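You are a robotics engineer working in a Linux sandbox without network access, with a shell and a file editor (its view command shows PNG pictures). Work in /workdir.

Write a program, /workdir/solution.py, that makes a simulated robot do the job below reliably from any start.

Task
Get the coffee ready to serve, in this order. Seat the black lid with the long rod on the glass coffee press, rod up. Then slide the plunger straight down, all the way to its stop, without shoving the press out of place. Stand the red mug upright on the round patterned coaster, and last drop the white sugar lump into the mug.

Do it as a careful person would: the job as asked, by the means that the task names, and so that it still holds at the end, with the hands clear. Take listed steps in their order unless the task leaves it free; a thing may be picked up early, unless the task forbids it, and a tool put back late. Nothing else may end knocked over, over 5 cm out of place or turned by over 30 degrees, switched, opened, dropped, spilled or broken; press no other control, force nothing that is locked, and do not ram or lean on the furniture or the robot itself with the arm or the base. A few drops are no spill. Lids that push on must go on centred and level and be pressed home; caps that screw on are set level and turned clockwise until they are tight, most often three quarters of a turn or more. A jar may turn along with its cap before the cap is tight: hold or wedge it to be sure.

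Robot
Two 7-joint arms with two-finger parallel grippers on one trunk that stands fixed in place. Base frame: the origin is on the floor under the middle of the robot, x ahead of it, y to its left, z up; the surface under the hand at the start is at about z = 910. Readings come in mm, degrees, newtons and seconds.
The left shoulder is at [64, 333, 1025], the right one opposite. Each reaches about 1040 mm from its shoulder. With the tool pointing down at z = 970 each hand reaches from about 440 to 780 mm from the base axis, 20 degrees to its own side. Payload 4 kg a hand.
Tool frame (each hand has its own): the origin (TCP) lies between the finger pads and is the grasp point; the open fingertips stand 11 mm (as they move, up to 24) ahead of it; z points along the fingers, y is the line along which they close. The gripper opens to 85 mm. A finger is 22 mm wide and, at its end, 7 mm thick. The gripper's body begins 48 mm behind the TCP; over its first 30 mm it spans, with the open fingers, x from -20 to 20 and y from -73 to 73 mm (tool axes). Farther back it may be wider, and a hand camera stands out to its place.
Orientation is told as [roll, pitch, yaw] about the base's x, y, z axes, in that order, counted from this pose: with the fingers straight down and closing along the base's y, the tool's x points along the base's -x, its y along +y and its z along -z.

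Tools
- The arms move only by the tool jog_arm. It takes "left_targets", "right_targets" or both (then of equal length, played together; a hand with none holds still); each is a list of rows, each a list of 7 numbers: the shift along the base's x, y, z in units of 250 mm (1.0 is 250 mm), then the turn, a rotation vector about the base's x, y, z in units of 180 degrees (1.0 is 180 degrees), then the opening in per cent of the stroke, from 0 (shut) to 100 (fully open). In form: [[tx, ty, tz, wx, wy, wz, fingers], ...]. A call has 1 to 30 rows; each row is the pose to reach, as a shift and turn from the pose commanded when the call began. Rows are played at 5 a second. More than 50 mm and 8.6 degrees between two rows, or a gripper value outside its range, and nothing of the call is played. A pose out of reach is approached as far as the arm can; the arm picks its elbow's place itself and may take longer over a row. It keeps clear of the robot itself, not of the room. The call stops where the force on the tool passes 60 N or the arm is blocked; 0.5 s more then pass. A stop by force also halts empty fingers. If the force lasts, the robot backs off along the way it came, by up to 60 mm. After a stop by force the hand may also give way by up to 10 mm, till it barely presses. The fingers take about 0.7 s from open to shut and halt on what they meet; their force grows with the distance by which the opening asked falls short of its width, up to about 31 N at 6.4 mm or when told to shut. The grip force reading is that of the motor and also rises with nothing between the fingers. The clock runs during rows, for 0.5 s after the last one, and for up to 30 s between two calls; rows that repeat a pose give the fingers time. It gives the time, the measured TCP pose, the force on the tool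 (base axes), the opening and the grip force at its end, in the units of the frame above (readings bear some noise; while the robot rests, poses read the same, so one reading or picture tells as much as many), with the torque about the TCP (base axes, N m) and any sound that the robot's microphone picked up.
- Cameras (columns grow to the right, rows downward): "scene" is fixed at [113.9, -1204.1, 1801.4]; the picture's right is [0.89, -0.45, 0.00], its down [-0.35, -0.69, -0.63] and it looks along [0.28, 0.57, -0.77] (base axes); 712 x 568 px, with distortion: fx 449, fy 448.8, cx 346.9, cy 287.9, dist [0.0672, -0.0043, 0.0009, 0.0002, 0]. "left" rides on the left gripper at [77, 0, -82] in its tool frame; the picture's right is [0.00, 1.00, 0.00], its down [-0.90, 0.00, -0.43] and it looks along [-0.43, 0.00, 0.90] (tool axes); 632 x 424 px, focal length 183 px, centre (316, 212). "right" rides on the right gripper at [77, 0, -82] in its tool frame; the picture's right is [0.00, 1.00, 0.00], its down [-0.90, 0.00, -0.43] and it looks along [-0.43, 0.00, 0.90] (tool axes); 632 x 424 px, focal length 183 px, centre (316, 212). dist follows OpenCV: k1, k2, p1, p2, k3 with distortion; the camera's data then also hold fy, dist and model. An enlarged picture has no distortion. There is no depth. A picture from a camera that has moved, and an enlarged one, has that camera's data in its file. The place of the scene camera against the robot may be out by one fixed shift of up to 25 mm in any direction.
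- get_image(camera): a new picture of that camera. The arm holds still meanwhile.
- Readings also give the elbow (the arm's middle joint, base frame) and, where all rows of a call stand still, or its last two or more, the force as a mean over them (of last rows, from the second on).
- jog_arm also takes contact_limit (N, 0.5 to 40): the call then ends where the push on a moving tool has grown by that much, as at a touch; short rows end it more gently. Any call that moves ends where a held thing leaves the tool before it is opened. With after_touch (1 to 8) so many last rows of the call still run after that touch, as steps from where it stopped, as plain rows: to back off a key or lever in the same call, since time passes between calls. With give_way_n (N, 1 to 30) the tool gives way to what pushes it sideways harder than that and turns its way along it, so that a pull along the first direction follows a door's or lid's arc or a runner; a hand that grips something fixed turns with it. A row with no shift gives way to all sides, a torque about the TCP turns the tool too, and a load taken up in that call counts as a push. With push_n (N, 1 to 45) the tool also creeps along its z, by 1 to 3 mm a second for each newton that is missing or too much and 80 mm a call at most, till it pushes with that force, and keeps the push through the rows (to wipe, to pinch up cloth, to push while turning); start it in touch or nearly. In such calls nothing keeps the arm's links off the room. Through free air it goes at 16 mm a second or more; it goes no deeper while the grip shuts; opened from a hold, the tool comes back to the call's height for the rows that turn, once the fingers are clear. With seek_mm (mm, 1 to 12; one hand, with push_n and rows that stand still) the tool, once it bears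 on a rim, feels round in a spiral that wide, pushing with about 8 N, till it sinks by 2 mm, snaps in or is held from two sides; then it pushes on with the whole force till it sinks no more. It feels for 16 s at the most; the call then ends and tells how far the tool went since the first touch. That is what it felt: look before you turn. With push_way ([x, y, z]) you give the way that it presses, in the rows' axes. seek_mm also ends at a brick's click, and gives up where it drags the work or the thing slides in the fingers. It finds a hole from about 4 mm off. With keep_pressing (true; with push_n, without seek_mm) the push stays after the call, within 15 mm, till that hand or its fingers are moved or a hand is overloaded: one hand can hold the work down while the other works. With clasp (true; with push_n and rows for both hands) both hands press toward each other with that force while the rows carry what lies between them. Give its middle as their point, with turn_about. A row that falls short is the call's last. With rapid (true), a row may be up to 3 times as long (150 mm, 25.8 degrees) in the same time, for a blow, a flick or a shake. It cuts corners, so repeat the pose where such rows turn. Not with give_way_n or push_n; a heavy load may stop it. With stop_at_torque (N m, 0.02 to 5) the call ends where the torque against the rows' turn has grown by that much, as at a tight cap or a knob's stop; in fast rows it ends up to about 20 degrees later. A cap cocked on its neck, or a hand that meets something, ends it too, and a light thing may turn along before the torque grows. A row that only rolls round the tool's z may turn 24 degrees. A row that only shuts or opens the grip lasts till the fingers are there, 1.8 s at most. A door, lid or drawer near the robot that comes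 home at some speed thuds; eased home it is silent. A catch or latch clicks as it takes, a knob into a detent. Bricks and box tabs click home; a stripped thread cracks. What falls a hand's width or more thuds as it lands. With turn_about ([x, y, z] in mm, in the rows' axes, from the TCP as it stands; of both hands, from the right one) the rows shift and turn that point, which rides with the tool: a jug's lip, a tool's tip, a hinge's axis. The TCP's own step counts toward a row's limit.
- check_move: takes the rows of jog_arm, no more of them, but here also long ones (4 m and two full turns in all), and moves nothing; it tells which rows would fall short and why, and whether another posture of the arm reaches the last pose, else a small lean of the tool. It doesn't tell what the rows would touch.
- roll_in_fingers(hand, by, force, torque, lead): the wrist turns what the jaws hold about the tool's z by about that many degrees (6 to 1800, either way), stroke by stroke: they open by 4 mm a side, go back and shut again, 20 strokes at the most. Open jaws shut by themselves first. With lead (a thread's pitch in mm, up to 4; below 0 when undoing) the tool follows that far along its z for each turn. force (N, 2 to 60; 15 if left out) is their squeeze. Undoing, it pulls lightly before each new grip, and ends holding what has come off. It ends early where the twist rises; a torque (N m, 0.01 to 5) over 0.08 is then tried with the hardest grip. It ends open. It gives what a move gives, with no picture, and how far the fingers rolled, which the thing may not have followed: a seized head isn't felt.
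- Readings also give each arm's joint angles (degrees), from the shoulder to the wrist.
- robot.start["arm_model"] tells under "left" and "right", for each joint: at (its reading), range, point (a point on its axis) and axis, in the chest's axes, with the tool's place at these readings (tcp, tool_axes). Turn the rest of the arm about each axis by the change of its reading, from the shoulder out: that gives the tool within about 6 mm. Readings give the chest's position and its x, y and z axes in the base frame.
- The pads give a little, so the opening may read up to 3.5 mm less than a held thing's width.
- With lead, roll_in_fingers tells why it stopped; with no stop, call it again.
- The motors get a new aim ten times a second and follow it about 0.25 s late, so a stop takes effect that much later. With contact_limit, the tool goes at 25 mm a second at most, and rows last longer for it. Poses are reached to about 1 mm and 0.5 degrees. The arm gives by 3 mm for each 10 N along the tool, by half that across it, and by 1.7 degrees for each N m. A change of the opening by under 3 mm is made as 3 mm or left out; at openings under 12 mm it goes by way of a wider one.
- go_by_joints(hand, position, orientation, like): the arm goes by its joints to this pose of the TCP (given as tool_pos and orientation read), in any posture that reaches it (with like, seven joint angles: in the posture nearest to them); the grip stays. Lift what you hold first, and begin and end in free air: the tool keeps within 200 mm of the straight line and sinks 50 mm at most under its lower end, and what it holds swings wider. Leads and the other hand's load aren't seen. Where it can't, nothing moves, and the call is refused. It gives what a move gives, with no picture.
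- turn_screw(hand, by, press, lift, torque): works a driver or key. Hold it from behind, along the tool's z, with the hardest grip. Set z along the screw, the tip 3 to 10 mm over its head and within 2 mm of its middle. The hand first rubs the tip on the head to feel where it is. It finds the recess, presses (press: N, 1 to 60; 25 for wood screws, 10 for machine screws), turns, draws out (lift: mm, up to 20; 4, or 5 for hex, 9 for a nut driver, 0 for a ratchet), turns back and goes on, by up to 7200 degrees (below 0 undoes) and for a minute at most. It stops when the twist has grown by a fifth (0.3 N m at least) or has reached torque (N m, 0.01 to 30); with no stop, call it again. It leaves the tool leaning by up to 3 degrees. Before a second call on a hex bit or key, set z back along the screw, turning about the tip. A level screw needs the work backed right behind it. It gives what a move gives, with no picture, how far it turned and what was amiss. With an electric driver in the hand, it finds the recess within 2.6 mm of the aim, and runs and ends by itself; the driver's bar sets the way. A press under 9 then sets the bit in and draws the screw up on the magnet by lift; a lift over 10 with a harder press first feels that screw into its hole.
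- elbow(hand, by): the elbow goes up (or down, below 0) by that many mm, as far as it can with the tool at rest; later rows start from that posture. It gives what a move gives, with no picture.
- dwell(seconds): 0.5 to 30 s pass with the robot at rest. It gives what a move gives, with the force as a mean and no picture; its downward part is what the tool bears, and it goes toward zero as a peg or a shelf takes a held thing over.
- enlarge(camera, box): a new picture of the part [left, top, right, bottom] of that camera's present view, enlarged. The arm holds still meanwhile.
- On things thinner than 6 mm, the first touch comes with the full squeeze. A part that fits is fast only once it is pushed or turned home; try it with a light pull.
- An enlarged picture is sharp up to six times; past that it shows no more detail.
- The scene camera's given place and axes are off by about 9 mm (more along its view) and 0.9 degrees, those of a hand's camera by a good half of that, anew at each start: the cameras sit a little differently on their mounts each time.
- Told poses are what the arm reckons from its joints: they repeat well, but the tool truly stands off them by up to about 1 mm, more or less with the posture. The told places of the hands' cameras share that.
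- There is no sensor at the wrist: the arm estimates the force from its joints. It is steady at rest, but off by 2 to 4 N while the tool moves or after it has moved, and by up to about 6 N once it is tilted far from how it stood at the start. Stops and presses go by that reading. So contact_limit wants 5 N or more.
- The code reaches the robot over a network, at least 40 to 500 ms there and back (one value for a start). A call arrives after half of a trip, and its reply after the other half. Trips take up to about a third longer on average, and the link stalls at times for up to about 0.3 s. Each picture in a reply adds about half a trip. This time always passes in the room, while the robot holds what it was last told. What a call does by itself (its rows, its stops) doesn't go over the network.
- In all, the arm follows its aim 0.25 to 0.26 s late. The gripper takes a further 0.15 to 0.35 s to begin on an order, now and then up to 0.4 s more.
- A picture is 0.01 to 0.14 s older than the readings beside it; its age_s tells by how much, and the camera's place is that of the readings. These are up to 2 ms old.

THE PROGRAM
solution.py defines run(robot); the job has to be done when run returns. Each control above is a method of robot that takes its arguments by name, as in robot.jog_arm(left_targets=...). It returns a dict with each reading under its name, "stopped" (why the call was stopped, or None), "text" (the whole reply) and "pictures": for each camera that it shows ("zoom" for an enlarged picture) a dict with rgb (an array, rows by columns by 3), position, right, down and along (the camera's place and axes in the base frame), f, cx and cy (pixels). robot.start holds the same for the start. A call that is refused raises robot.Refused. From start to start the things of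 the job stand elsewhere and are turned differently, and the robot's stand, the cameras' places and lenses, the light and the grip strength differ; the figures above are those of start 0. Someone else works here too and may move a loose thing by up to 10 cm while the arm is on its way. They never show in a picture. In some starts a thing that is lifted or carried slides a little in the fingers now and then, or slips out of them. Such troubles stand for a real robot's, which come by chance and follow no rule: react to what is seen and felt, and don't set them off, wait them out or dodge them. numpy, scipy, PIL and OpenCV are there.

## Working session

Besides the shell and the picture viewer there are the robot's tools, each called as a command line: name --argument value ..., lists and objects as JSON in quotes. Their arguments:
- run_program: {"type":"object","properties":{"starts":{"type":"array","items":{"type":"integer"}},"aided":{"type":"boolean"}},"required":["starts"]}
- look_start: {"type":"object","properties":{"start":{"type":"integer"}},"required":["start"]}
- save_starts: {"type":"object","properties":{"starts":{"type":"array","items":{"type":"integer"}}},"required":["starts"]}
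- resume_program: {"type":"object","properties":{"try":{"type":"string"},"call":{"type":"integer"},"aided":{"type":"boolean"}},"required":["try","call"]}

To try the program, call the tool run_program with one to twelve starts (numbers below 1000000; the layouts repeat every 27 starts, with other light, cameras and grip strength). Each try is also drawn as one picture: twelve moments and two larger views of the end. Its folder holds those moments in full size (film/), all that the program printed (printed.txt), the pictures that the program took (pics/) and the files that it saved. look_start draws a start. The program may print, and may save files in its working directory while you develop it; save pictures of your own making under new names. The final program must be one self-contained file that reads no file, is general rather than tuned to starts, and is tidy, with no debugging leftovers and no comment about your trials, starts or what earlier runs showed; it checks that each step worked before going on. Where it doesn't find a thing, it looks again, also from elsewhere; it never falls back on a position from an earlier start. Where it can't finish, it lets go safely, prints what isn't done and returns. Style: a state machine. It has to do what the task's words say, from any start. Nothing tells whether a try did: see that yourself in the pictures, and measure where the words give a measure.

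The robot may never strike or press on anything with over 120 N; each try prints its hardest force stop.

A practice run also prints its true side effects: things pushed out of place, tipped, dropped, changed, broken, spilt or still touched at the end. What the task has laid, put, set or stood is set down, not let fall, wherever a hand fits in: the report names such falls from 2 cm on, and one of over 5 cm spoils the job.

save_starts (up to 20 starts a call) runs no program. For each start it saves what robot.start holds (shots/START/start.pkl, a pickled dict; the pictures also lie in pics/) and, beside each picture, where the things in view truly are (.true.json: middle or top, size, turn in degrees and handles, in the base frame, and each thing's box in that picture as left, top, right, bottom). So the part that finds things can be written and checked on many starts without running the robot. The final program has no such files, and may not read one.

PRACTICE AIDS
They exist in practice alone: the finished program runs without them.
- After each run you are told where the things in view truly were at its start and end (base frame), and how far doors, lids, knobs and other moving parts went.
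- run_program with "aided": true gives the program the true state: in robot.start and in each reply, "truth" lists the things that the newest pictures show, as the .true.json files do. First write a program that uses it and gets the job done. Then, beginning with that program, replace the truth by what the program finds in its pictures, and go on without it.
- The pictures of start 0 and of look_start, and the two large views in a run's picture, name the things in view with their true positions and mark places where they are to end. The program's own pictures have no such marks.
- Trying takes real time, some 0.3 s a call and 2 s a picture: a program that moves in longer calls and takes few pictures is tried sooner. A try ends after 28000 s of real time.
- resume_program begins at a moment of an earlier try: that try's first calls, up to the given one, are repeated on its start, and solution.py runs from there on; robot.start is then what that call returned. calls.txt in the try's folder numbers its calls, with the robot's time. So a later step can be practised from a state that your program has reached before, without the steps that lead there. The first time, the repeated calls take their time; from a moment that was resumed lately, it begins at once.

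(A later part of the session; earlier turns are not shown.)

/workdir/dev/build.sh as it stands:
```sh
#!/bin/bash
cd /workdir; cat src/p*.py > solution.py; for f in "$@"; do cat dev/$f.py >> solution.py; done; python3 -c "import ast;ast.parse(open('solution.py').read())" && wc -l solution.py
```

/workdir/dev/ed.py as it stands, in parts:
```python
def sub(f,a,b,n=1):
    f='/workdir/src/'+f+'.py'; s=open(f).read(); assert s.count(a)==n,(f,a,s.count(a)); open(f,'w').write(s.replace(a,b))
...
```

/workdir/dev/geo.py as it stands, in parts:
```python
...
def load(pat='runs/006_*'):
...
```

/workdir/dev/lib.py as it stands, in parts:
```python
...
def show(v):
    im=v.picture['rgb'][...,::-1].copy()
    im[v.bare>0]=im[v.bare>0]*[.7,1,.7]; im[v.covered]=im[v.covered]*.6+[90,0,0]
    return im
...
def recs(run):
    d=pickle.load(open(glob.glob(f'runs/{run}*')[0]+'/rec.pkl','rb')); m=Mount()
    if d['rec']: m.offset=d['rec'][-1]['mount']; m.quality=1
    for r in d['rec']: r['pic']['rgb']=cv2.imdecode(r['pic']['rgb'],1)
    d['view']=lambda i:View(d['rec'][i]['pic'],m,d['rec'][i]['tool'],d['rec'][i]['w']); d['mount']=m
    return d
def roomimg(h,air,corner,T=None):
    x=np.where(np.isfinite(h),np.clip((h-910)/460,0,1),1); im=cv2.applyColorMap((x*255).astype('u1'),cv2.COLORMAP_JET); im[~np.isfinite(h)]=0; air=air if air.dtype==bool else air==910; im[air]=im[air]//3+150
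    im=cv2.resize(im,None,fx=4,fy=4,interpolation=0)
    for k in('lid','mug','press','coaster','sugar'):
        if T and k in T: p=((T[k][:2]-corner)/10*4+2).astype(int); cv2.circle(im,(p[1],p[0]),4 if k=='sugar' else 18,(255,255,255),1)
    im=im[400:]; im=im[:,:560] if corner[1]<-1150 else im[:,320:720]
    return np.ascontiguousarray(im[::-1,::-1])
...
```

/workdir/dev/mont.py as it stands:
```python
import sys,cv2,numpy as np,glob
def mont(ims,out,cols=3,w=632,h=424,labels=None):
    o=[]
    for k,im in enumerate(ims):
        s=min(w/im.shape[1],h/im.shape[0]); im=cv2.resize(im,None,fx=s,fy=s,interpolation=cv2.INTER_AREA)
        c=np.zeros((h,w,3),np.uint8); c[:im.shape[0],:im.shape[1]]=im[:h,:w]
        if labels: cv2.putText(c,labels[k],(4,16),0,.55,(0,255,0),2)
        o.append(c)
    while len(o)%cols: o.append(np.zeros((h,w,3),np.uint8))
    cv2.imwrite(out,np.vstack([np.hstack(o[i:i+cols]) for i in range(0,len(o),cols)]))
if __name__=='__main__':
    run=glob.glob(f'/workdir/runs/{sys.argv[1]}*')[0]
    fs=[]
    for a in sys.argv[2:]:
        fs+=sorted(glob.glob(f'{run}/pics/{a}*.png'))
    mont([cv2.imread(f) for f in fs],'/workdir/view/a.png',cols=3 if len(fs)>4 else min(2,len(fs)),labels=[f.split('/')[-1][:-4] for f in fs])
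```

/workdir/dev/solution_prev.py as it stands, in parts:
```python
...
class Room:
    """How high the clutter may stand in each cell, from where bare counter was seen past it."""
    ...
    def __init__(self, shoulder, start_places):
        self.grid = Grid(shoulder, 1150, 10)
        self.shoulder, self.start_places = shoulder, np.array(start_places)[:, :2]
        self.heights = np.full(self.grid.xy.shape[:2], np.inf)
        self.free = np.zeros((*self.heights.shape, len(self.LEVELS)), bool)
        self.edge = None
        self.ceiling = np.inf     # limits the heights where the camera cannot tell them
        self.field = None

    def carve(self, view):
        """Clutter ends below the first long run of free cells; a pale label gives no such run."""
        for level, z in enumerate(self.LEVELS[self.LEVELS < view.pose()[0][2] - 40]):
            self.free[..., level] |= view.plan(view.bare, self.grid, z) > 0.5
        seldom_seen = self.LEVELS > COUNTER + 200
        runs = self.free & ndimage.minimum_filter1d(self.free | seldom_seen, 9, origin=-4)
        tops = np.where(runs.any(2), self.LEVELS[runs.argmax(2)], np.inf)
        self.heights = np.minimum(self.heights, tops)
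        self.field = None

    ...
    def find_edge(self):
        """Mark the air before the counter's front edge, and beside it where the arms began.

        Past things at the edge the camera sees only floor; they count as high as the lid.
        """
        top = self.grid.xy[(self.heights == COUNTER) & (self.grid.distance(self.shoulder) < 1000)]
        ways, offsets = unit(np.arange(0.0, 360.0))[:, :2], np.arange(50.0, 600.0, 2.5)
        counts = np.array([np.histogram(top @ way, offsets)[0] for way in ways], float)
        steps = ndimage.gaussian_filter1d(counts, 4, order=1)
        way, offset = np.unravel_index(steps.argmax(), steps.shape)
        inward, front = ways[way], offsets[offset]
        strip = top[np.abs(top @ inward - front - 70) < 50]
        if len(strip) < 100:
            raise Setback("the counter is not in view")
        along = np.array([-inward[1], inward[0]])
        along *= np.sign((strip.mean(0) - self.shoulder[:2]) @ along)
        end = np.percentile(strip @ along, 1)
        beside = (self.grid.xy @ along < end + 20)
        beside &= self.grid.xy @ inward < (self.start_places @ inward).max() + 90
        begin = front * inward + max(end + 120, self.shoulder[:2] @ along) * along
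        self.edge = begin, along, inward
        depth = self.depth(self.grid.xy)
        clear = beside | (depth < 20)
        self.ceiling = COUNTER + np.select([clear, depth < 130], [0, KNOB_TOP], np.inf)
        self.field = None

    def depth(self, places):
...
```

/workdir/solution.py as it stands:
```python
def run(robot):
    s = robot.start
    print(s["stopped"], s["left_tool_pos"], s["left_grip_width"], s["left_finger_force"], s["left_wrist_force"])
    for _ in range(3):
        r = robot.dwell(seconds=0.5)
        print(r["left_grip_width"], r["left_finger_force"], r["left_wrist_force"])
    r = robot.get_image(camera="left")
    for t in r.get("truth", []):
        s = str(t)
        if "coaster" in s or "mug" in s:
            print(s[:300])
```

resume_program --try "028_start100" --call 115 --aided true

```text
start 100: the program ran to its end; ended at 208 s after 4 calls; force stops 0; side effects: mug is still touched; picture: runs/034_start100/film.png
truly, at the start (base frame, mm): cafetiere lid middle [536.0, 270.0, 930.0], turned -177.0 degrees; cafetiere middle [371.0, 477.0, 992.0], turned 150.0 degrees; cafetiere plunger middle [536.0, 270.0, 1002.0], slid to 0.5 (shut 0.0, open 130.0); mug middle [781.0, 345.0, 955.0], turned 177.0 degrees; coaster middle [754.0, 505.0, 913.0], turned -24.0 degrees; sugar lump middle [911.0, 282.0, 916.0], turned -81.0 degrees; pepper mill head middle [342.0, 588.0, 1144.0], turned to 0.0 degrees (shut 0.0, open 360.0); radio volume knob middle [301.0, 686.0, 1206.0], turned to 0.0 degrees (shut 0.0, open 140.0); radio tuning knob middle [363.0, 686.0, 1206.0], turned to 0.0 degrees (shut 0.0, open 180.0); pepper mill middle [342.0, 588.0, 1012.0], turned 0.0 degrees; spice jar middle [293.0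, 550.0, 952.0], turned 0.0 degrees; radio middle [332.0, 730.0, 1235.0], turned 0.0 degrees; spice jar middle [462.0, 580.0, 975.0], turned 0.0 degrees; recipe tin lid middle [357.0, 735.0, 1098.0], turned 0.0 degrees; oil bottle middle [527.0, 550.0, 1005.0], turned 0.0 degrees; vinegar bottle middle [602.0, 550.0, 1042.0], turned 0.0 degrees
truly, at the end (base frame, mm): cafetiere lid middle [391.0, 465.0, 1083.0], turned -69.0 degrees; cafetiere middle [371.0, 477.0, 992.0], turned 150.0 degrees; cafetiere plunger middle [391.0, 465.0, 1026.0], slid to 130.0 (shut 0.0, open 130.0); mug middle [734.0, 433.0, 993.0], turned -132.0 degrees; coaster middle [762.0, 524.0, 913.0], turned -22.0 degrees; sugar lump middle [911.0, 282.0, 916.0], turned -81.0 degrees; vinegar bottle middle [602.0, 550.0, 1042.0], turned 0.0 degrees; cooking spoon middle [867.0, 627.0, 1053.0], turned -178.0 degrees; cooking spoon middle [864.0, 652.0, 1049.0], turned 177.0 degrees; oil bottle middle [527.0, 550.0, 1005.0], turned 0.0 degrees; utensil crock middle [892.0, 650.0, 995.0], turned 0.0 degrees; pan drawer middle [812.0, 444.0, 777.0], slid to 0.0 (shut 0.0, open 400.0); sauce bottle middle [587.0, 650.0, 1020.0], turned 0.0 degrees; ale flagon middle [669.0, 729.0, 1049.0], turned -12.0 degrees; cooking spoon middle [919.0, 666.0, 1051.0], turned 0.0 degrees; spice jar middle [462.0, 580.0, 975.0], turned 0.0 degrees
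truly, parts that move: cafetiere plunger slides from 0 (shut) to 130 (open) mm: 0.5 at the start, 0.5 to 130 on the way, 130 at the end; pepper mill head turns from 0 (shut) to 360 (open) degrees: 0 at the start, 0 to 0 on the way, 0 at the end; radio volume knob turns from 0 (shut) to 140 (open) degrees: 0 at the start, 0 to 0 on the way, 0 at the end; radio tuning knob turns from 0 (shut) to 180 (open) degrees: 0 at the start, 0 to 0 on the way, 0 at the end; pan drawer slides from 0 (shut) to 400 (open) mm: 0 at the start, 0 to 0 on the way, 0 at the end
None [745.2, 445.9, 1026.8] 81.5 37.5 [0.9, -0.9, -4.1]
81.5 37.7 [0.8, -0.9, -4.1]
81.5 37.5 [0.8, -0.9, -4.1]
81.5 37.3 [0.8, -0.9, -4.2]
{'name': 'mug', 'centre': [734.0, 433.0, 993.0], 'size': [119.0, 80.0, 90.0], 'yaw': -132.0, 'tilt': 2, 'foot_top_z': [945.0, 1041.0], 'handles': [[698.0, 394.0, 997.0]]}
{'name': 'coaster', 'centre': [762.0, 524.0, 913.0], 'size': [92.0, 92.0, 6.0], 'yaw': -22.0, 'tilt': 0, 'foot_top_z': [910.0, 916.0]}
```

resume_program --try "028_start100" --call 101 --aided true

```text
start 100: the program ran to its end; ended at 183 s after 4 calls; force stops 0; side effects: none; picture: runs/035_start100/film.png
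truly, at the start (base frame, mm): cafetiere lid middle [536.0, 270.0, 930.0], turned -177.0 degrees; cafetiere middle [371.0, 477.0, 992.0], turned 150.0 degrees; cafetiere plunger middle [536.0, 270.0, 1002.0], slid to 0.5 (shut 0.0, open 130.0); mug middle [781.0, 345.0, 955.0], turned 177.0 degrees; coaster middle [754.0, 505.0, 913.0], turned -24.0 degrees; sugar lump middle [911.0, 282.0, 916.0], turned -81.0 degrees; pepper mill head middle [342.0, 588.0, 1144.0], turned to 0.0 degrees (shut 0.0, open 360.0); radio volume knob middle [301.0, 686.0, 1206.0], turned to 0.0 degrees (shut 0.0, open 140.0); radio tuning knob middle [363.0, 686.0, 1206.0], turned to 0.0 degrees (shut 0.0, open 180.0); pepper mill middle [342.0, 588.0, 1012.0], turned 0.0 degrees; spice jar middle [293.0, 550.0, 952.0], turned 0.0 degrees; radio middle [332.0, 730.0, 1235.0], turned 0.0 degrees; spice jar middle [462.0, 580.0, 975.0], turned 0.0 degrees; recipe tin lid middle [357.0, 735.0, 1098.0], turned 0.0 degrees; oil bottle middle [527.0, 550.0, 1005.0], turned 0.0 degrees; vinegar bottle middle [602.0, 550.0, 1042.0], turned 0.0 degrees
truly, at the end (base frame, mm): cafetiere lid middle [391.0, 465.0, 1083.0], turned -69.0 degrees; cafetiere middle [371.0, 477.0, 992.0], turned 150.0 degrees; cafetiere plunger middle [391.0, 465.0, 1026.0], slid to 130.0 (shut 0.0, open 130.0); mug middle [733.0, 435.0, 956.0], turned -132.0 degrees; coaster middle [762.0, 523.0, 913.0], turned -22.0 degrees; sugar lump middle [911.0, 282.0, 916.0], turned -81.0 degrees; vinegar bottle middle [602.0, 550.0, 1042.0], turned 0.0 degrees; cooking spoon middle [867.0, 627.0, 1053.0], turned -178.0 degrees; oil bottle middle [527.0, 550.0, 1005.0], turned 0.0 degrees; cooking spoon middle [864.0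, 652.0, 1049.0], turned 177.0 degrees; sauce bottle middle [587.0, 650.0, 1020.0], turned 0.0 degrees; pan drawer middle [812.0, 444.0, 777.0], slid to 0.0 (shut 0.0, open 400.0); utensil crock middle [892.0, 650.0, 995.0], turned 0.0 degrees; ale flagon middle [669.0, 729.0, 1049.0], turned -12.0 degrees; spice jar middle [462.0, 580.0, 975.0], turned 0.0 degrees; cooking spoon middle [919.0, 666.0, 1051.0], turned 0.0 degrees
truly, parts that move: cafetiere plunger slides from 0 (shut) to 130 (open) mm: 0.5 at the start, 0.5 to 130 on the way, 130 at the end; pepper mill head turns from 0 (shut) to 360 (open) degrees: 0 at the start, 0 to 0 on the way, 0 at the end; radio volume knob turns from 0 (shut) to 140 (open) degrees: 0 at the start, 0 to 0 on the way, 0 at the end; radio tuning knob turns from 0 (shut) to 180 (open) degrees: 0 at the start, 0 to 0 on the way, 0 at the end; pan drawer slides from 0 (shut) to 400 (open) mm: 0 at the start, 0 to 0 on the way, 0 at the end; narrow drawer slides from 0 (shut) to 400 (open) mm: 0 at the start, 0 to 0 on the way, 0 at the end; radio socket switch turns from 0 (shut) to 50 (open) degrees: 50 at the start, 50 to 50 on the way, 50 at the end
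stopped in row 7 (left hand): the held thing left the tool; the commanded pose is now the measured one [737.2, 446.0, 1026.7] 62.4 1.9 [0.7, -0.6, -0.4]
0.0 27.9 [0.9, -1.1, -0.2]
0.0 28.1 [1.0, -0.9, -0.1]
0.0 27.7 [0.9, -1.0, -0.1]
{'name': 'mug', 'centre': [733.0, 435.0, 956.0], 'size': [119.0, 80.0, 90.0], 'yaw': -132.0, 'tilt': 6, 'foot_top_z': [905.0, 1008.0], 'handles': [[698.0, 396.0, 958.0]]}
{'name': 'coaster', 'centre': [762.0, 523.0, 913.0], 'size': [92.0, 92.0, 6.0], 'yaw': -22.0, 'tilt': 0, 'foot_top_z': [910.0, 916.0]}
```

```bash
cd /workdir && dev/build.sh harness && cat dev/harness.py && cat dev/sum.sh
```

```text
1557 solution.py


# ---- dev harness (not part of the final program)
import pickle as _pk, time as _tm, traceback as _tb
_run = run
def run(robot):
    L = open('log.txt', 'w'); REC = []; T = {}; J = [None]; now = [0]
    def log(*a): print(f'{now[0]:.0f}', *a, file=L, flush=True)
    np.set_printoptions(precision=1, suppress=True, linewidth=200)
    NM = {'cafetiere lid': ('lid', 0), 'cafetiere': ('press', 24.5), 'mug': ('mug', 19.5), 'coaster': ('coaster', 0), 'sugar lump': ('sugar', 0), 'cafetiere plunger': ('rod', 0)}
    def tr(r):
        for t in r.get('truth', []) or []:
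            if t['name'] in NM:
                k, off = NM[t['name']]; p = np.array(t['centre']) - off * unit(float(t.get('yaw', 0)))
                if k in T and np.linalg.norm(p - T[k]) > 2 and not (J[0] and J[0].load and J[0].load.name in (k, 'lid')): log('TRUTH moved', k, T[k], '->', p)
                T[k] = p; T[k + '_yaw'] = t.get('yaw')
    tr(robot.start)
    class P:
        Refused = robot.Refused; start = robot.start
        def __getattr__(s, n):
            def f(**k):
                r = getattr(robot, n)(**k); tr(r); now[0] = r.get('time_s', now[0])
                if J[0] and J[0].arm and n in ('jog_arm', 'go_by_joints'):
                    h = J[0].arm.side
                    log('   ', n[:3], np.array(r[h + '_tool_pos']), 'F', np.array(r[h + '_wrist_force']).round(), 'w', r[h + '_grip_width'], 'q', np.array(r[h + '_joint angles']).round().astype(int), k.get('contact_limit', ''), r['stopped'] or '', *[l for l in r['text'].split('\n') if 'sound' in l or 'heard' in l])
                return r
            return f
    def wrapm(cls, n, after):
        o = getattr(cls, n)
        def f(s, *a, **k):
            if cls is Job: J[0] = s
            if after is None: log('==', n)
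            r = o(s, *a, **k)
            if after: after(s, r, *a)
            return r
        f.__name__ = n; setattr(cls, n, f)
    for n in 'choose_arm get_ready pick_lid seat_lid plunge pick_mug place_mug check_mug pick_sugar drop_sugar check_sugar recover'.split(): wrapm(Job, n, None)
    def rec(s, v, pic):
        REC.append(dict(pic=dict(pic), tool=v.tool, w=s.arm.opening, T=dict(T), load=s.load and s.load.name, mount=s.mount.offset.copy(), t=now[0])); log('pic', len(REC) - 1, s.arm.pose, f'f{pic["f"]:.0f}', f'q{s.mount.quality:.2f}')
    wrapm(Job, 'view_of', rec)
    wrapm(Job, 'measure', lambda s, r, n, v, g: log('measure', n, r, s.places.get(n), 'err', (s.places[n] - T[n])[:2] if r and n in T else None))
    wrapm(Job, 'survey', lambda s, r: log('leads', {k: [(p.round().tolist(), round(apart(p, T[k])) if k in T else None) for p in v] for k, v in s.leads.items()}))
    wrapm(Job, 'lid_brim', lambda s, r, v, g: log('brim', r, 'err', None if r is None or 'lid' not in T else r - T['lid'] + [0, 0, 3], 'lid-press', T['lid'] - T['press'] if 'press' in T and 'lid' in T else None))
    wrapm(Planner, 'route', lambda s, r, *a: log('route', *r))
    wrapm(Job, 'sugar_in_mug', lambda s, r, v: (REC[-1].update(tag='inmug'), log('inmug', r, 'off', round(apart(v.pose()[0], s.places['mug'])), T.get('sugar'))))
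    oi = Setback.__init__
    def si(s, *a): oi(s, *a); log('SETBACK', *a)
    Setback.__init__ = si
    import builtins; globals()["print"] = lambda *a, **k: builtins.print(*a, **k) if k or not a[0] in ("unmoved", "under", "lump", "rim", "side") else log(*a)
    try: _run(P())
    except Exception: log(_tb.format_exc()); print('CRASH', _tb.format_exc()[-300:])
    log('cpu', _tm.process_time())
    for r in REC: r['pic']['rgb'] = cv2.imencode('.png', r['pic']['rgb'])[1]
    _pk.dump(dict(rec=REC, side=J[0].arm and J[0].arm.side, room=J[0].room and (J[0].room.heights, J[0].room.ceiling, J[0].room.grid.corner)), open('rec.pkl', 'wb'))
#!/bin/bash
for d in /workdir/runs/$1*; do echo "## $(basename $d): $(grep -h -E "TRUTH moved (press|mug|coaster|sugar|lid)|side| rim |under|inmug|SETBACK|heard|Error|measure [a-z]* False|leads" $d/log.txt | sed -E 's/leads.*/survey/; s/ +/ /g; s/ jog .*(heard.*)/ \1/; s/TRUTH moved/MOVED/; s/(measure [a-z]* False).*/\1/; s/(inmug [A-Za-z]* off [0-9]*).*/\1/' | cut -c1-70 | uniq -f1 | head -${2:-20} | cut -d' ' -f2- | tr '\n' '|')"; done
```

run_program --starts '[101,104,109]' --aided true

```text
start 101: the program ran to its end; ended at 244 s after 147 calls; force stops 0; side effects: none; picture: runs/036_start101/film.png
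truly, at the start (base frame, mm): cafetiere lid middle [337.0, 331.0, 930.0], turned -170.0 degrees; cafetiere middle [321.0, 527.0, 992.0], turned 150.0 degrees; cafetiere plunger middle [337.0, 331.0, 1002.0], slid to 0.5 (shut 0.0, open 130.0); mug middle [721.0, 383.0, 955.0], turned -174.0 degrees; coaster middle [897.0, 520.0, 913.0], turned -31.0 degrees; sugar lump middle [551.0, 500.0, 916.0], turned -134.0 degrees; pepper mill head middle [292.0, 638.0, 1144.0], turned to 0.0 degrees (shut 0.0, open 360.0); pepper mill middle [292.0, 638.0, 1012.0], turned 0.0 degrees; spice jar middle [243.0, 600.0, 952.0], turned 0.0 degrees; radio tuning knob middle [313.0, 736.0, 1206.0], turned to 0.0 degrees (shut 0.0, open 180.0); radio volume knob middle [251.0, 736.0, 1206.0], turned to 0.0 degrees (shut 0.0, open 140.0); oil bottle middle [477.0, 600.0, 1005.0], turned 0.0 degrees; spice jar middle [412.0, 630.0, 975.0], turned 0.0 degrees; vinegar bottle middle [552.0, 600.0, 1042.0], turned 0.0 degrees; radio middle [282.0, 780.0, 1235.0], turned 0.0 degrees
truly, at the end (base frame, mm): cafetiere lid middle [342.0, 514.0, 1083.0], turned -109.0 degrees; cafetiere middle [321.0, 527.0, 992.0], turned 150.0 degrees; cafetiere plunger middle [342.0, 514.0, 1026.0], slid to 130.0 (shut 0.0, open 130.0); mug middle [878.0, 515.0, 961.0], turned -165.0 degrees; coaster middle [897.0, 520.0, 913.0], turned -31.0 degrees; sugar lump middle [915.0, 532.0, 930.0], turned -165.0 degrees; cooking spoon middle [817.0, 676.0, 1053.0], turned -178.0 degrees; vinegar bottle middle [552.0, 600.0, 1042.0], turned 0.0 degrees; cooking spoon middle [814.0, 701.0, 1049.0], turned 177.0 degrees; oil bottle middle [477.0, 600.0, 1005.0], turned 0.0 degrees; sauce bottle middle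 [537.0, 700.0, 1020.0], turned 0.0 degrees; cooking spoon middle [869.0, 715.0, 1051.0], turned 0.0 degrees; utensil crock middle [842.0, 700.0, 995.0], turned 0.0 degrees; ale flagon middle [619.0, 778.0, 1049.0], turned -12.0 degrees; spice jar middle [412.0, 630.0, 975.0], turned 0.0 degrees; pan drawer middle [762.0, 494.0, 777.0], slid to 0.0 (shut 0.0, open 400.0)
truly, parts that move: cafetiere plunger slides from 0 (shut) to 130 (open) mm: 0.5 at the start, 0.4 to 130 on the way, 130 at the end; pepper mill head turns from 0 (shut) to 360 (open) degrees: 0 at the start, 0 to 0 on the way, 0 at the end; radio tuning knob turns from 0 (shut) to 180 (open) degrees: 0 at the start, 0 to 0 on the way, 0 at the end; radio volume knob turns from 0 (shut) to 140 (open) degrees: 0 at the start, 0 to 0 on the way, 0 at the end; pan drawer slides from 0 (shut) to 400 (open) mm: 0 at the start, 0 to 0 on the way, 0 at the end; narrow drawer slides from 0 (shut) to 400 (open) mm: 0 at the start, 0 to 0 on the way, 0 at the end
The coffee is ready.

start 104: the program ran to its end; ended at 290 s after 143 calls; force stops 0; side effects: none; picture: runs/036_start104/film.png
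truly, at the start (base frame, mm): cafetiere lid middle [496.0, 351.0, 930.0], turned -163.0 degrees; cafetiere middle [321.0, 477.0, 992.0], turned 150.0 degrees; cafetiere plunger middle [496.0, 351.0, 1002.0], slid to 0.5 (shut 0.0, open 130.0); mug middle [652.0, 333.0, 955.0], turned -43.0 degrees; coaster middle [804.0, 304.0, 913.0], turned 49.0 degrees; sugar lump middle [670.0, 489.0, 916.0], turned -84.0 degrees; pepper mill head middle [292.0, 588.0, 1144.0], turned to 0.0 degrees (shut 0.0, open 360.0); pepper mill middle [292.0, 588.0, 1012.0], turned 0.0 degrees; spice jar middle [243.0, 550.0, 952.0], turned 0.0 degrees; oil bottle middle [477.0, 550.0, 1005.0], turned 0.0 degrees; spice jar middle [412.0, 580.0, 975.0], turned 0.0 degrees; radio tuning knob middle [313.0, 686.0, 1206.0], turned to 0.0 degrees (shut 0.0, open 180.0); radio volume knob middle [251.0, 686.0, 1206.0], turned to 0.0 degrees (shut 0.0, open 140.0); vinegar bottle middle [552.0, 550.0, 1042.0], turned 0.0 degrees; radio middle [282.0, 730.0, 1235.0], turned 0.0 degrees; recipe tin lid middle [307.0, 735.0, 1098.0], turned 0.0 degrees
truly, at the end (base frame, mm): cafetiere lid middle [342.0, 466.0, 1083.0], turned -120.0 degrees; cafetiere middle [321.0, 477.0, 992.0], turned 150.0 degrees; cafetiere plunger middle [342.0, 466.0, 1026.0], slid to 130.0 (shut 0.0, open 130.0); mug middle [819.0, 290.0, 961.0], turned -47.0 degrees; coaster middle [804.0, 304.0, 913.0], turned 49.0 degrees; sugar lump middle [811.0, 304.0, 928.0], turned 176.0 degrees; vinegar bottle middle [552.0, 550.0, 1042.0], turned 0.0 degrees; oil bottle middle [477.0, 550.0, 1005.0], turned 0.0 degrees; spice jar middle [412.0, 580.0, 975.0], turned 0.0 degrees; cooking spoon middle [817.0, 626.0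, 1053.0], turned -178.0 degrees; sauce bottle middle [537.0, 650.0, 1020.0], turned 0.0 degrees; pepper mill head middle [292.0, 588.0, 1144.0], turned to 0.0 degrees (shut 0.0, open 360.0); cooking spoon middle [815.0, 651.0, 1049.0], turned 177.0 degrees
truly, parts that move: cafetiere plunger slides from 0 (shut) to 130 (open) mm: 0.5 at the start, 0.5 to 130 on the way, 130 at the end; pepper mill head turns from 0 (shut) to 360 (open) degrees: 0 at the start, 0 to 0 on the way, 0 at the end; radio tuning knob turns from 0 (shut) to 180 (open) degrees: 0 at the start, 0 to 0 on the way, 0 at the end; radio volume knob turns from 0 (shut) to 140 (open) degrees: 0 at the start, 0 to 0 on the way, 0 at the end; pan drawer slides from 0 (shut) to 400 (open) mm: 0 at the start, 0 to 0 on the way, 0 at the end; narrow drawer slides from 0 (shut) to 400 (open) mm: 0 at the start, 0 to 0 on the way, 0 at the end
The coffee is ready.

start 109: the program ran to its end; ended at 283 s after 166 calls; force stops 0; side effects: none; picture: runs/036_start109/film.png
truly, at the start (base frame, mm): cafetiere lid middle [457.0, 365.0, 930.0], turned 50.0 degrees; cafetiere middle [321.0, 527.0, 992.0], turned 150.0 degrees; cafetiere plunger middle [457.0, 365.0, 1002.0], slid to 0.5 (shut 0.0, open 130.0); mug middle [888.0, 451.0, 955.0], turned 146.0 degrees; coaster middle [873.0, 319.0, 913.0], turned 91.0 degrees; sugar lump middle [669.0, 424.0, 916.0], turned 114.0 degrees; pepper mill head middle [292.0, 638.0, 1144.0], turned to 0.0 degrees (shut 0.0, open 360.0); pepper mill middle [292.0, 638.0, 1012.0], turned 0.0 degrees; radio tuning knob middle [313.0, 736.0, 1206.0], turned to 0.0 degrees (shut 0.0, open 180.0); radio volume knob middle [251.0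, 736.0, 1206.0], turned to 0.0 degrees (shut 0.0, open 140.0); spice jar middle [243.0, 600.0, 952.0], turned 0.0 degrees; spice jar middle [412.0, 630.0, 975.0], turned 0.0 degrees; oil bottle middle [477.0, 600.0, 1005.0], turned 0.0 degrees; radio middle [282.0, 780.0, 1235.0], turned 0.0 degrees; vinegar bottle middle [552.0, 600.0, 1042.0], turned 0.0 degrees; recipe tin lid middle [307.0, 785.0, 1098.0], turned 0.0 degrees
truly, at the end (base frame, mm): cafetiere lid middle [343.0, 515.0, 1083.0], turned 155.0 degrees; cafetiere middle [321.0, 527.0, 992.0], turned 150.0 degrees; cafetiere plunger middle [343.0, 515.0, 1026.0], slid to 130.0 (shut 0.0, open 130.0); mug middle [857.0, 329.0, 961.0], turned 146.0 degrees; coaster middle [873.0, 319.0, 913.0], turned 91.0 degrees; sugar lump middle [885.0, 336.0, 930.0], turned 16.0 degrees; vinegar bottle middle [552.0, 600.0, 1042.0], turned 0.0 degrees; oil bottle middle [477.0, 600.0, 1005.0], turned 0.0 degrees; cooking spoon middle [817.0, 676.0, 1053.0], turned -178.0 degrees; cooking spoon middle [814.0, 701.0, 1049.0], turned 177.0 degrees; sauce bottle middle [537.0, 700.0, 1020.0], turned 0.0 degrees; spice jar middle [412.0, 630.0, 975.0], turned 0.0 degrees
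truly, parts that move: cafetiere plunger slides from 0 (shut) to 130 (open) mm: 0.5 at the start, 0.4 to 130 on the way, 130 at the end; pepper mill head turns from 0 (shut) to 360 (open) degrees: 0 at the start, 0 to 0 on the way, 0 at the end; radio tuning knob turns from 0 (shut) to 180 (open) degrees: 0 at the start, 0 to 0 on the way, 0 at the end; radio volume knob turns from 0 (shut) to 140 (open) degrees: 0 at the start, 0 to 0 on the way, 0 at the end; pan drawer slides from 0 (shut) to 400 (open) mm: 0 at the start, 0 to 0 on the way, 0 at the end; narrow drawer slides from 0 (shut) to 400 (open) mm: 0 at the start, 0 to 0 on the way, 0 at the end
Could not pick up the mug: there is no safe way to carry the mug
Could not pick up the mug: there is no safe way to carry the mug
The coffee is ready.
```

```bash
cd /workdir && grep -n -E "== |SETBACK|measure|leads" runs/036_start109/log.txt | cut -c1-200 | sed -n 1,60p; cat dev/t23.py; cat dev/lib.py
```

```text
1:0 == choose_arm
4:4 == get_ready
22:31 leads {'lid': [([457.0, 365.0], 0), ([347.0, 512.0], 184)], 'press': [([343.0, 511.0], 4), ([313.0, 586.0], 77)], 'mug': [([902.0, 441.0], 2)], 'coaster': [([873.0, 319.0], 0)], 'sugar': [([666.
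23:31 == pick_lid
31:41 measure lid True [457.4 365.1 910. ] err [0.4 0.1]
39:50 measure press True [342.8 515.2 910. ] err [0.6 0.4]
44:52 measure press True [342.5 515.1 910. ] err [0.3 0.3]
54:63 measure lid True [457.  364.9 910. ] err [-0.  -0.1]
63:76 == seat_lid
92:110 == plunge
109:129 == pick_mug
118:141 measure coaster True [872.9 318.9 910. ] err [-0.1 -0.1]
122:144 measure mug True [903.5 440.2 910. ] err [-0.7  0.1]
123:144 SETBACK there is no safe way to carry the mug
124:144 == recover
140:163 leads {'lid': [], 'press': [([347.0, 516.0], 5)], 'mug': [([903.0, 441.0], 1)], 'coaster': [([870.0, 322.0], 4)], 'sugar': [([669.0, 428.0], 4), ([578.0, 624.0], 220), ([400.0, 613.0], 329)]}
141:163 == pick_mug
147:172 measure mug True [903.3 440.2 910. ] err [-0.9  0.1]
148:172 SETBACK there is no safe way to carry the mug
149:172 == recover
163:189 leads {'lid': [], 'press': [([344.0, 510.0], 5)], 'mug': [([904.0, 441.0], 1)], 'coaster': [([870.0, 318.0], 3)], 'sugar': [([668.0, 424.0], 1)]}
164:189 == pick_mug
170:198 measure mug True [903.2 440.2 910. ] err [-1.   0.1]
174:200 measure mug True [903.  440.1 910. ] err [-1.2  0. ]
180:210 == place_mug
184:214 measure coaster True [872.8 318.1 910. ] err [-0.2 -0.9]
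192:226 == check_mug
196:228 measure mug True [872.8 317.9 910. ] err [-0.4 -0.2]
201:231 == pick_sugar
206:234 measure sugar True [669.2 423.3 910. ] err [ 0.2 -0.7]
213:240 measure sugar True [669.7 423.3 910. ] err [ 0.7 -0.7]
218:250 == drop_sugar
231:267 == check_mug
236:271 measure mug True [873. 318. 910.] err [-0.2 -0.1]
241:274 == check_sugar
exec(open('dev/lib.py').read())
ims=[];lab=[]
for run in sys.argv[1:]:
    d=recs(run); sh=np.array([64,333 if d['side']=='left' else -333,1025.]); room=Room(sh,[sh])
    ims.append(roomimg(d['room'][0],d['room'][1],room.grid.corner,d['rec'][6]['T'])[150:480]); lab.append(run)
    for i in (4,5): ims.append(cv2.resize(show(d['view'](i)),(492,330))); lab.append(str(i))
mont(ims,'view/b.png',3,492,330,lab)
import sys,time,pickle,json,glob; sys.path.insert(0,'dev')
from mont import mont
for _f in sorted(glob.glob('/workdir/src/p*.py')): exec(compile(open(_f).read(),_f,'exec'))
np.set_printoptions(precision=2,suppress=True,linewidth=200)
def body(t,off): return np.array(t['centre'])-off*unit(t['yaw'])
def posof(T):
    o={}
    for k,n,off in(('lid','cafetiere lid',0),('press','cafetiere',24.5),('mug','mug',19.5),('coaster','coaster',0),('sugar','sugar lump',0)):
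        if T.get(n): o[k]=body(T[n],off); o[k+'_yaw']=T[n]['yaw']
    return o
def scenes(rng=range(40)):
    for s in rng:
        d=pickle.load(open(f'shots/{s}/start.pkl','rb'))
        T={t['name']:t for t in json.load(open(f'shots/{s}/pics/000_scene.true.json'))['things']}
        yield s,View(d['pictures']['scene']),posof(T)
def surveys(verbose=False):
    for r in sorted(glob.glob('runs/006_*')):
        d=pickle.load(open(r+'/rec.pkl','rb')); m=Mount(); V={}
        for c in d['rec']:
            if c['f']<200 and c['tag']!='shut':
                m.calibrate(c); q=m.quality
                if verbose and c['tag'] in('hub','press','coaster'): print(r,c['tag'],m.offset,round(q,2))
        for c in d['rec']: V[c['tag']]=View(c,m,(c['p'],c['R']),c['w'])
        yield r[9:],V,posof(d['T'])
def show(v):
    im=v.picture['rgb'][...,::-1].copy()
    im[v.bare>0]=im[v.bare>0]*[.7,1,.7]; im[v.covered]=im[v.covered]*.6+[90,0,0]
    return im
def ev(s,g,p,tol):
    d=g.distance(p); 
    if np.isnan(s[d<tol]).all(): t=np.nan
    else: t=np.nanmax(s[d<tol])
    s=np.nan_to_num(s); f=np.where(d>70,s,0); i=np.unravel_index(f.argmax(),f.shape)
    return f"{t:.2f}/{f.max():.2f}"+(f"@{g.xy[i].astype(int).tolist()}".replace(' ','') if f.max()>.6*t else '')
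def recs(run):
    d=pickle.load(open(glob.glob(f'runs/{run}*')[0]+'/rec.pkl','rb')); m=Mount()
    if d['rec']: m.offset=d['rec'][-1]['mount']; m.quality=1
    for r in d['rec']: r['pic']['rgb']=cv2.imdecode(r['pic']['rgb'],1)
    d['view']=lambda i:View(d['rec'][i]['pic'],m,d['rec'][i]['tool'],d['rec'][i]['w']); d['mount']=m
    return d
def roomimg(h,air,corner,T=None):
    x=np.where(np.isfinite(h),np.clip((h-910)/460,0,1),1); im=cv2.applyColorMap((x*255).astype('u1'),cv2.COLORMAP_JET); im[~np.isfinite(h)]=0; air=air if air.dtype==bool else air==910; im[air]=im[air]//3+150
    im=cv2.resize(im,None,fx=4,fy=4,interpolation=0)
    for k in('lid','mug','press','coaster','sugar'):
        if T and k in T: p=((T[k][:2]-corner)/10*4+2).astype(int); cv2.circle(im,(p[1],p[0]),4 if k=='sugar' else 18,(255,255,255),1)
    im=im[400:]; im=im[:,:560] if corner[1]<-1150 else im[:,320:720]
    return np.ascontiguousarray(im[::-1,::-1])
class FakeRobot:
    Refused=KeyError
    def __init__(s): s.start={'chest position':[0,0,1024.7],**{f'{h}_{k}':v for h in('left','right') for k,v in(('tool_pos',[400,0,1200]),('orientation',[0,0,0]),('grip_width',85))}}
def fakejob(d,i=-1):
    j=Job(FakeRobot()); j.arm=Arm(j.robot,d['side']); j.room=Room(j.arm.shoulder,[j.arm.shoulder]); j.room.heights,j.room.ceiling=d['room'][:2]; j.planner=Planner(j.arm,j.room)
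    T=d['rec'][i]['T']; j.places={k:at_height(T[k],910) for k in('press','mug','coaster','sugar') if k in T}; j.handle=T.get('mug_yaw',0); j.knob_top=SEATED+KNOB_TOP-130
    return j
```

```bash
cd /workdir && cat > dev/t27.py <<'EOF'
exec(open('dev/lib.py').read())
run=sys.argv[1]; upto=[int(a) for a in sys.argv[2:]]
d=recs(run); sh=np.array([64,333 if d['side']=='left' else -333,1025.])
st=pickle.load(open(f'shots/{int(run.split("start")[1])%27}/start.pkl','rb'))
room=Room(sh,[sh,st['left_tool_pos'],st['right_tool_pos']])
ims=[];lab=[]
for i,r in enumerate(d['rec']):
    if r['pic']['f']<200 and not r['load']:
        room.carve(d['view'](i))
        if i in upto:
            room.find_edge()
            ims.append(roomimg(room.heights,room.ceiling,room.grid.corner,r['T'])[100:480]); lab.append(str(i))
            ims.append(cv2.resize(show(d['view'](i)),(566,380))); lab.append(str(i))
mont(ims,'view/b.png',2,566,380,lab)
EOF
grep -E "^[0-9]+ pic" runs/036_start109/log.txt | sed -n 1,45p | cut -c1-90
```

```text
0 pic 0 [ 312.6  444.7 1204.9  179.9    0. ] f183 q0.76
12 pic 1 [ 462.6  366.8 1224.7    4.9   24.8] f183 q0.91
15 pic 2 [ 462.2  366.9 1225.2    4.8   45.2] f183 q0.96
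22 pic 3 [ 311.8  404.8 1204.    52.4   24.8] f183 q0.95
26 pic 4 [ 540.9  437.1 1203.4   12.6   24.9] f183 q0.91
31 pic 5 [ 808.8  441.5 1197.6    8.6   45.1] f183 q0.96
41 pic 6 [ 404.1  361.4 1121.     4.4   15.1] f183 q0.96
41 pic 7 [ 404.1  361.4 1121.     4.4   15.1] f759 q0.96
50 pic 8 [ 347.5  416.  1153.2   92.3   24.8] f183 q0.96
50 pic 9 [ 347.5  416.  1153.2   92.3   24.8] f704 q0.96
52 pic 10 [ 342.8  515.2 1175.8  109.1   34.8] f183 q0.96
52 pic 11 [ 342.8  515.2 1175.8  109.1   34.8] f767 q0.96
63 pic 12 [ 457.1  365.1 1122.9    4.5   35. ] f183 q0.96
63 pic 13 [ 457.1  365.1 1122.9    4.5   35. ] f798 q0.96
71 pic 14 [ 457.3  364.8 1023.     4.5   35. ] f183 q0.96
71 pic 15 [ 457.3  364.8 1023.     4.5   35. ] f534 q0.96
92 pic 16 [ 342.2  515.2 1245.8  109.3   35.3] f183 q0.96
92 pic 17 [ 342.2  515.2 1245.8  109.3   35.3] f549 q0.96
95 pic 18 [ 343.2  515.  1211.   109.3   34.9] f183 q0.96
95 pic 19 [ 343.2  515.  1211.   109.3   34.9] f549 q0.96
100 pic 20 [ 341.5  518.2 1187.   109.3   34.9] f183 q0.96
100 pic 21 [ 341.5  518.2 1187.   109.3   34.9] f549 q0.96
103 pic 22 [ 341.4  519.1 1175.1  109.3   34.7] f183 q0.96
103 pic 23 [ 341.4  519.1 1175.1  109.3   34.7] f560 q0.96
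111 pic 24 [ 344.2  510.8 1290.7  103.1   35. ] f183 q0.96
111 pic 25 [ 344.2  510.8 1290.7  103.1   35. ] f849 q0.96
129 pic 26 [ 344.8  510.1 1234.9  103.4   35.2] f183 q0.96
129 pic 27 [ 344.8  510.1 1234.9  103.4   35.2] f704 q0.96
141 pic 28 [ 876.   319.  1107.2   -1.2   44.7] f183 q0.96
144 pic 29 [ 905.5  441.  1087.7    7.4   44.9] f183 q0.96
153 pic 30 [ 881.2  510.5 1200.2   12.3   54.3] f183 q0.96
158 pic 31 [ 653.6  513.1 1203.5   17.3   25.1] f183 q0.96
163 pic 32 [ 409.4  503.4 1211.2   26.5   14.9] f183 q0.96
172 pic 33 [ 906.4  440.7 1088.3    7.4   45.1] f183 q0.96
180 pic 34 [ 847.2  360.4 1198.5    1.7   44.9] f183 q0.96
184 pic 35 [ 579.3  362.4 1203.8    3.4   25.1] f183 q0.96
189 pic 36 [ 349.   364.4 1203.3    6.3   25. ] f183 q0.96
198 pic 37 [ 906.3  440.7 1088.2    7.2   45.3] f183 q0.96
200 pic 38 [ 902.8  440.2 1054.3   -0.6   44. ] f183 q0.96
206 pic 39 [903.3 440.  984.8  -0.5  44. ] f183 q0.96
214 pic 40 [ 740.5  398.6 1026.1   -0.4   43.8] f183 q0.96
218 pic 41 [ 873.3  318.1 1025.8   -0.4   44.1] f183 q0.96
228 pic 42 [ 876.1  318.4 1088.3   -0.9   44.7] f183 q0.96
231 pic 43 [ 706.9  321.  1028.9   -1.4   35.2] f183 q0.96
231 pic 44 [ 706.9  321.  1028.9   -1.4   35.2] f830 q0.96
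```

```bash
cd /workdir && python3 dev/t27.py 036_start109 5 29 33 37
```

```text
(no output)
```

View /workdir/view/b.png

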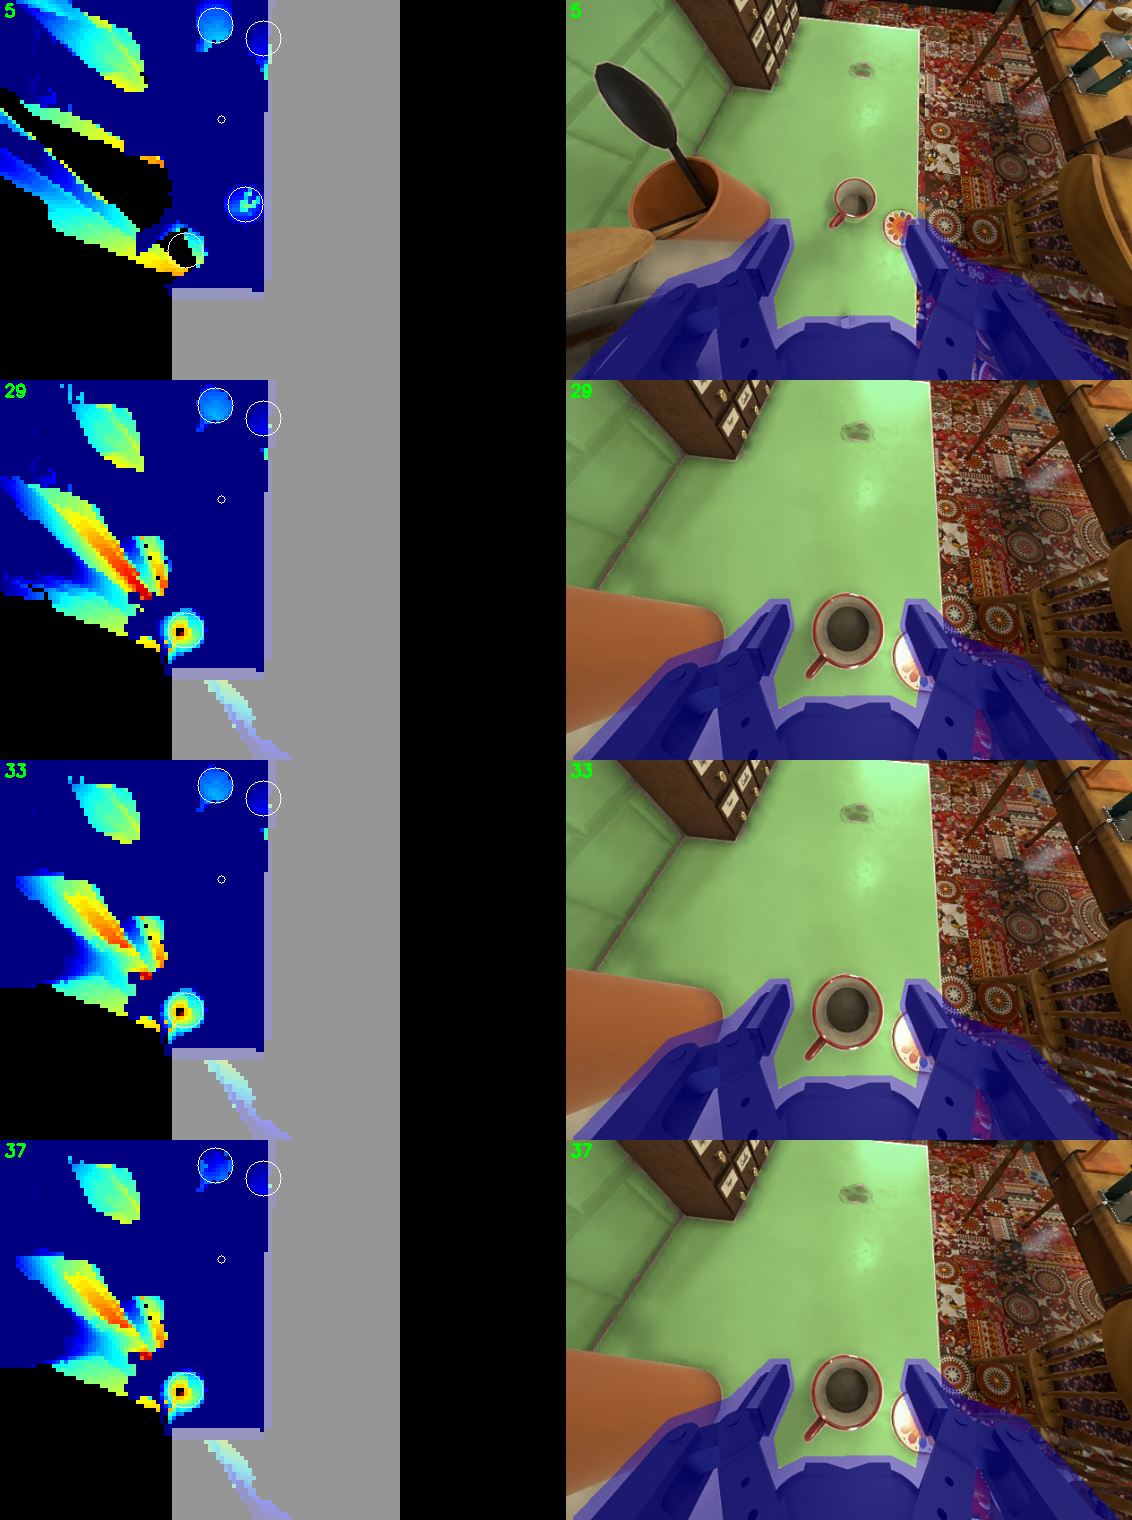

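```bash
cd /workdir && cat dev/ed.py && python3 - <<'EOF'
exec(open('dev/ed.py').read())
sub('p4','''        self.ceiling = np.inf     # limits the heights where the camera cannot tell them
''','''        self.ceiling = np.inf     # limits the heights where the camera cannot tell them
        self.horizon = COUNTER + 200    # past cells above it the counter is seldom seen
''')
sub('p4','''        seldom_seen = self.LEVELS > COUNTER + 200
        runs = self.free & ndimage.minimum_filter1d(self.free | seldom_seen, 9, origin=-4)
''','''        passable = self.free | (self.LEVELS > self.horizon)
        runs = self.free & ndimage.minimum_filter1d(passable, 9, origin=-4)
''')
sub('p4','''[0, KNOB_TOP], np.inf)
''','''[0, KNOB_TOP], np.inf)
        self.horizon = COUNTER + np.clip(depth - 60, 10, 200)[..., None]
''')
EOF
cat > dev/t28.py <<'EOF'
exec(open('dev/lib.py').read())
ims=[];lab=[]
for run in sys.argv[1:]:
    d=recs(run); sh=np.array([64,333 if d['side']=='left' else -333,1025.])
    st=pickle.load(open(f'shots/{int(run.split("start")[1])%27}/start.pkl','rb'))
    for new in (0,1):
        room=Room(sh,[sh,st['left_tool_pos'],st['right_tool_pos']])
        for i,r in enumerate(d['rec'][:9]):
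            if r['pic']['f']<200 and not r['load']:
                room.carve(d['view'](i))
                if 2<=i<=5: room.find_edge()
                if not new: room.horizon=COUNTER+200
        ims.append(cv2.resize(roomimg(np.minimum(room.heights,room.ceiling),room.ceiling,room.grid.corner,d['rec'][6]['T'])[60:480],(300,315))); lab.append(run[-8:]+('n' if new else 'o'))
mont(ims,'view/b.png',6,300,315,lab)
EOF
python3 dev/t28.py 036_start109 036_start101 036_start104 027_start84 027_start90 027_start86 026_start60 026_start70 025_start49
```

```text
def sub(f,a,b,n=1):
    f='/workdir/src/'+f+'.py'; s=open(f).read(); assert s.count(a)==n,(f,a,s.count(a)); open(f,'w').write(s.replace(a,b))
def between(f,a,b,new):
    f='/workdir/src/'+f+'.py'; s=open(f).read(); i=s.index(a); j=s.index(b,i) if b else len(s); open(f,'w').write(s[:i]+new+s[j:])
```

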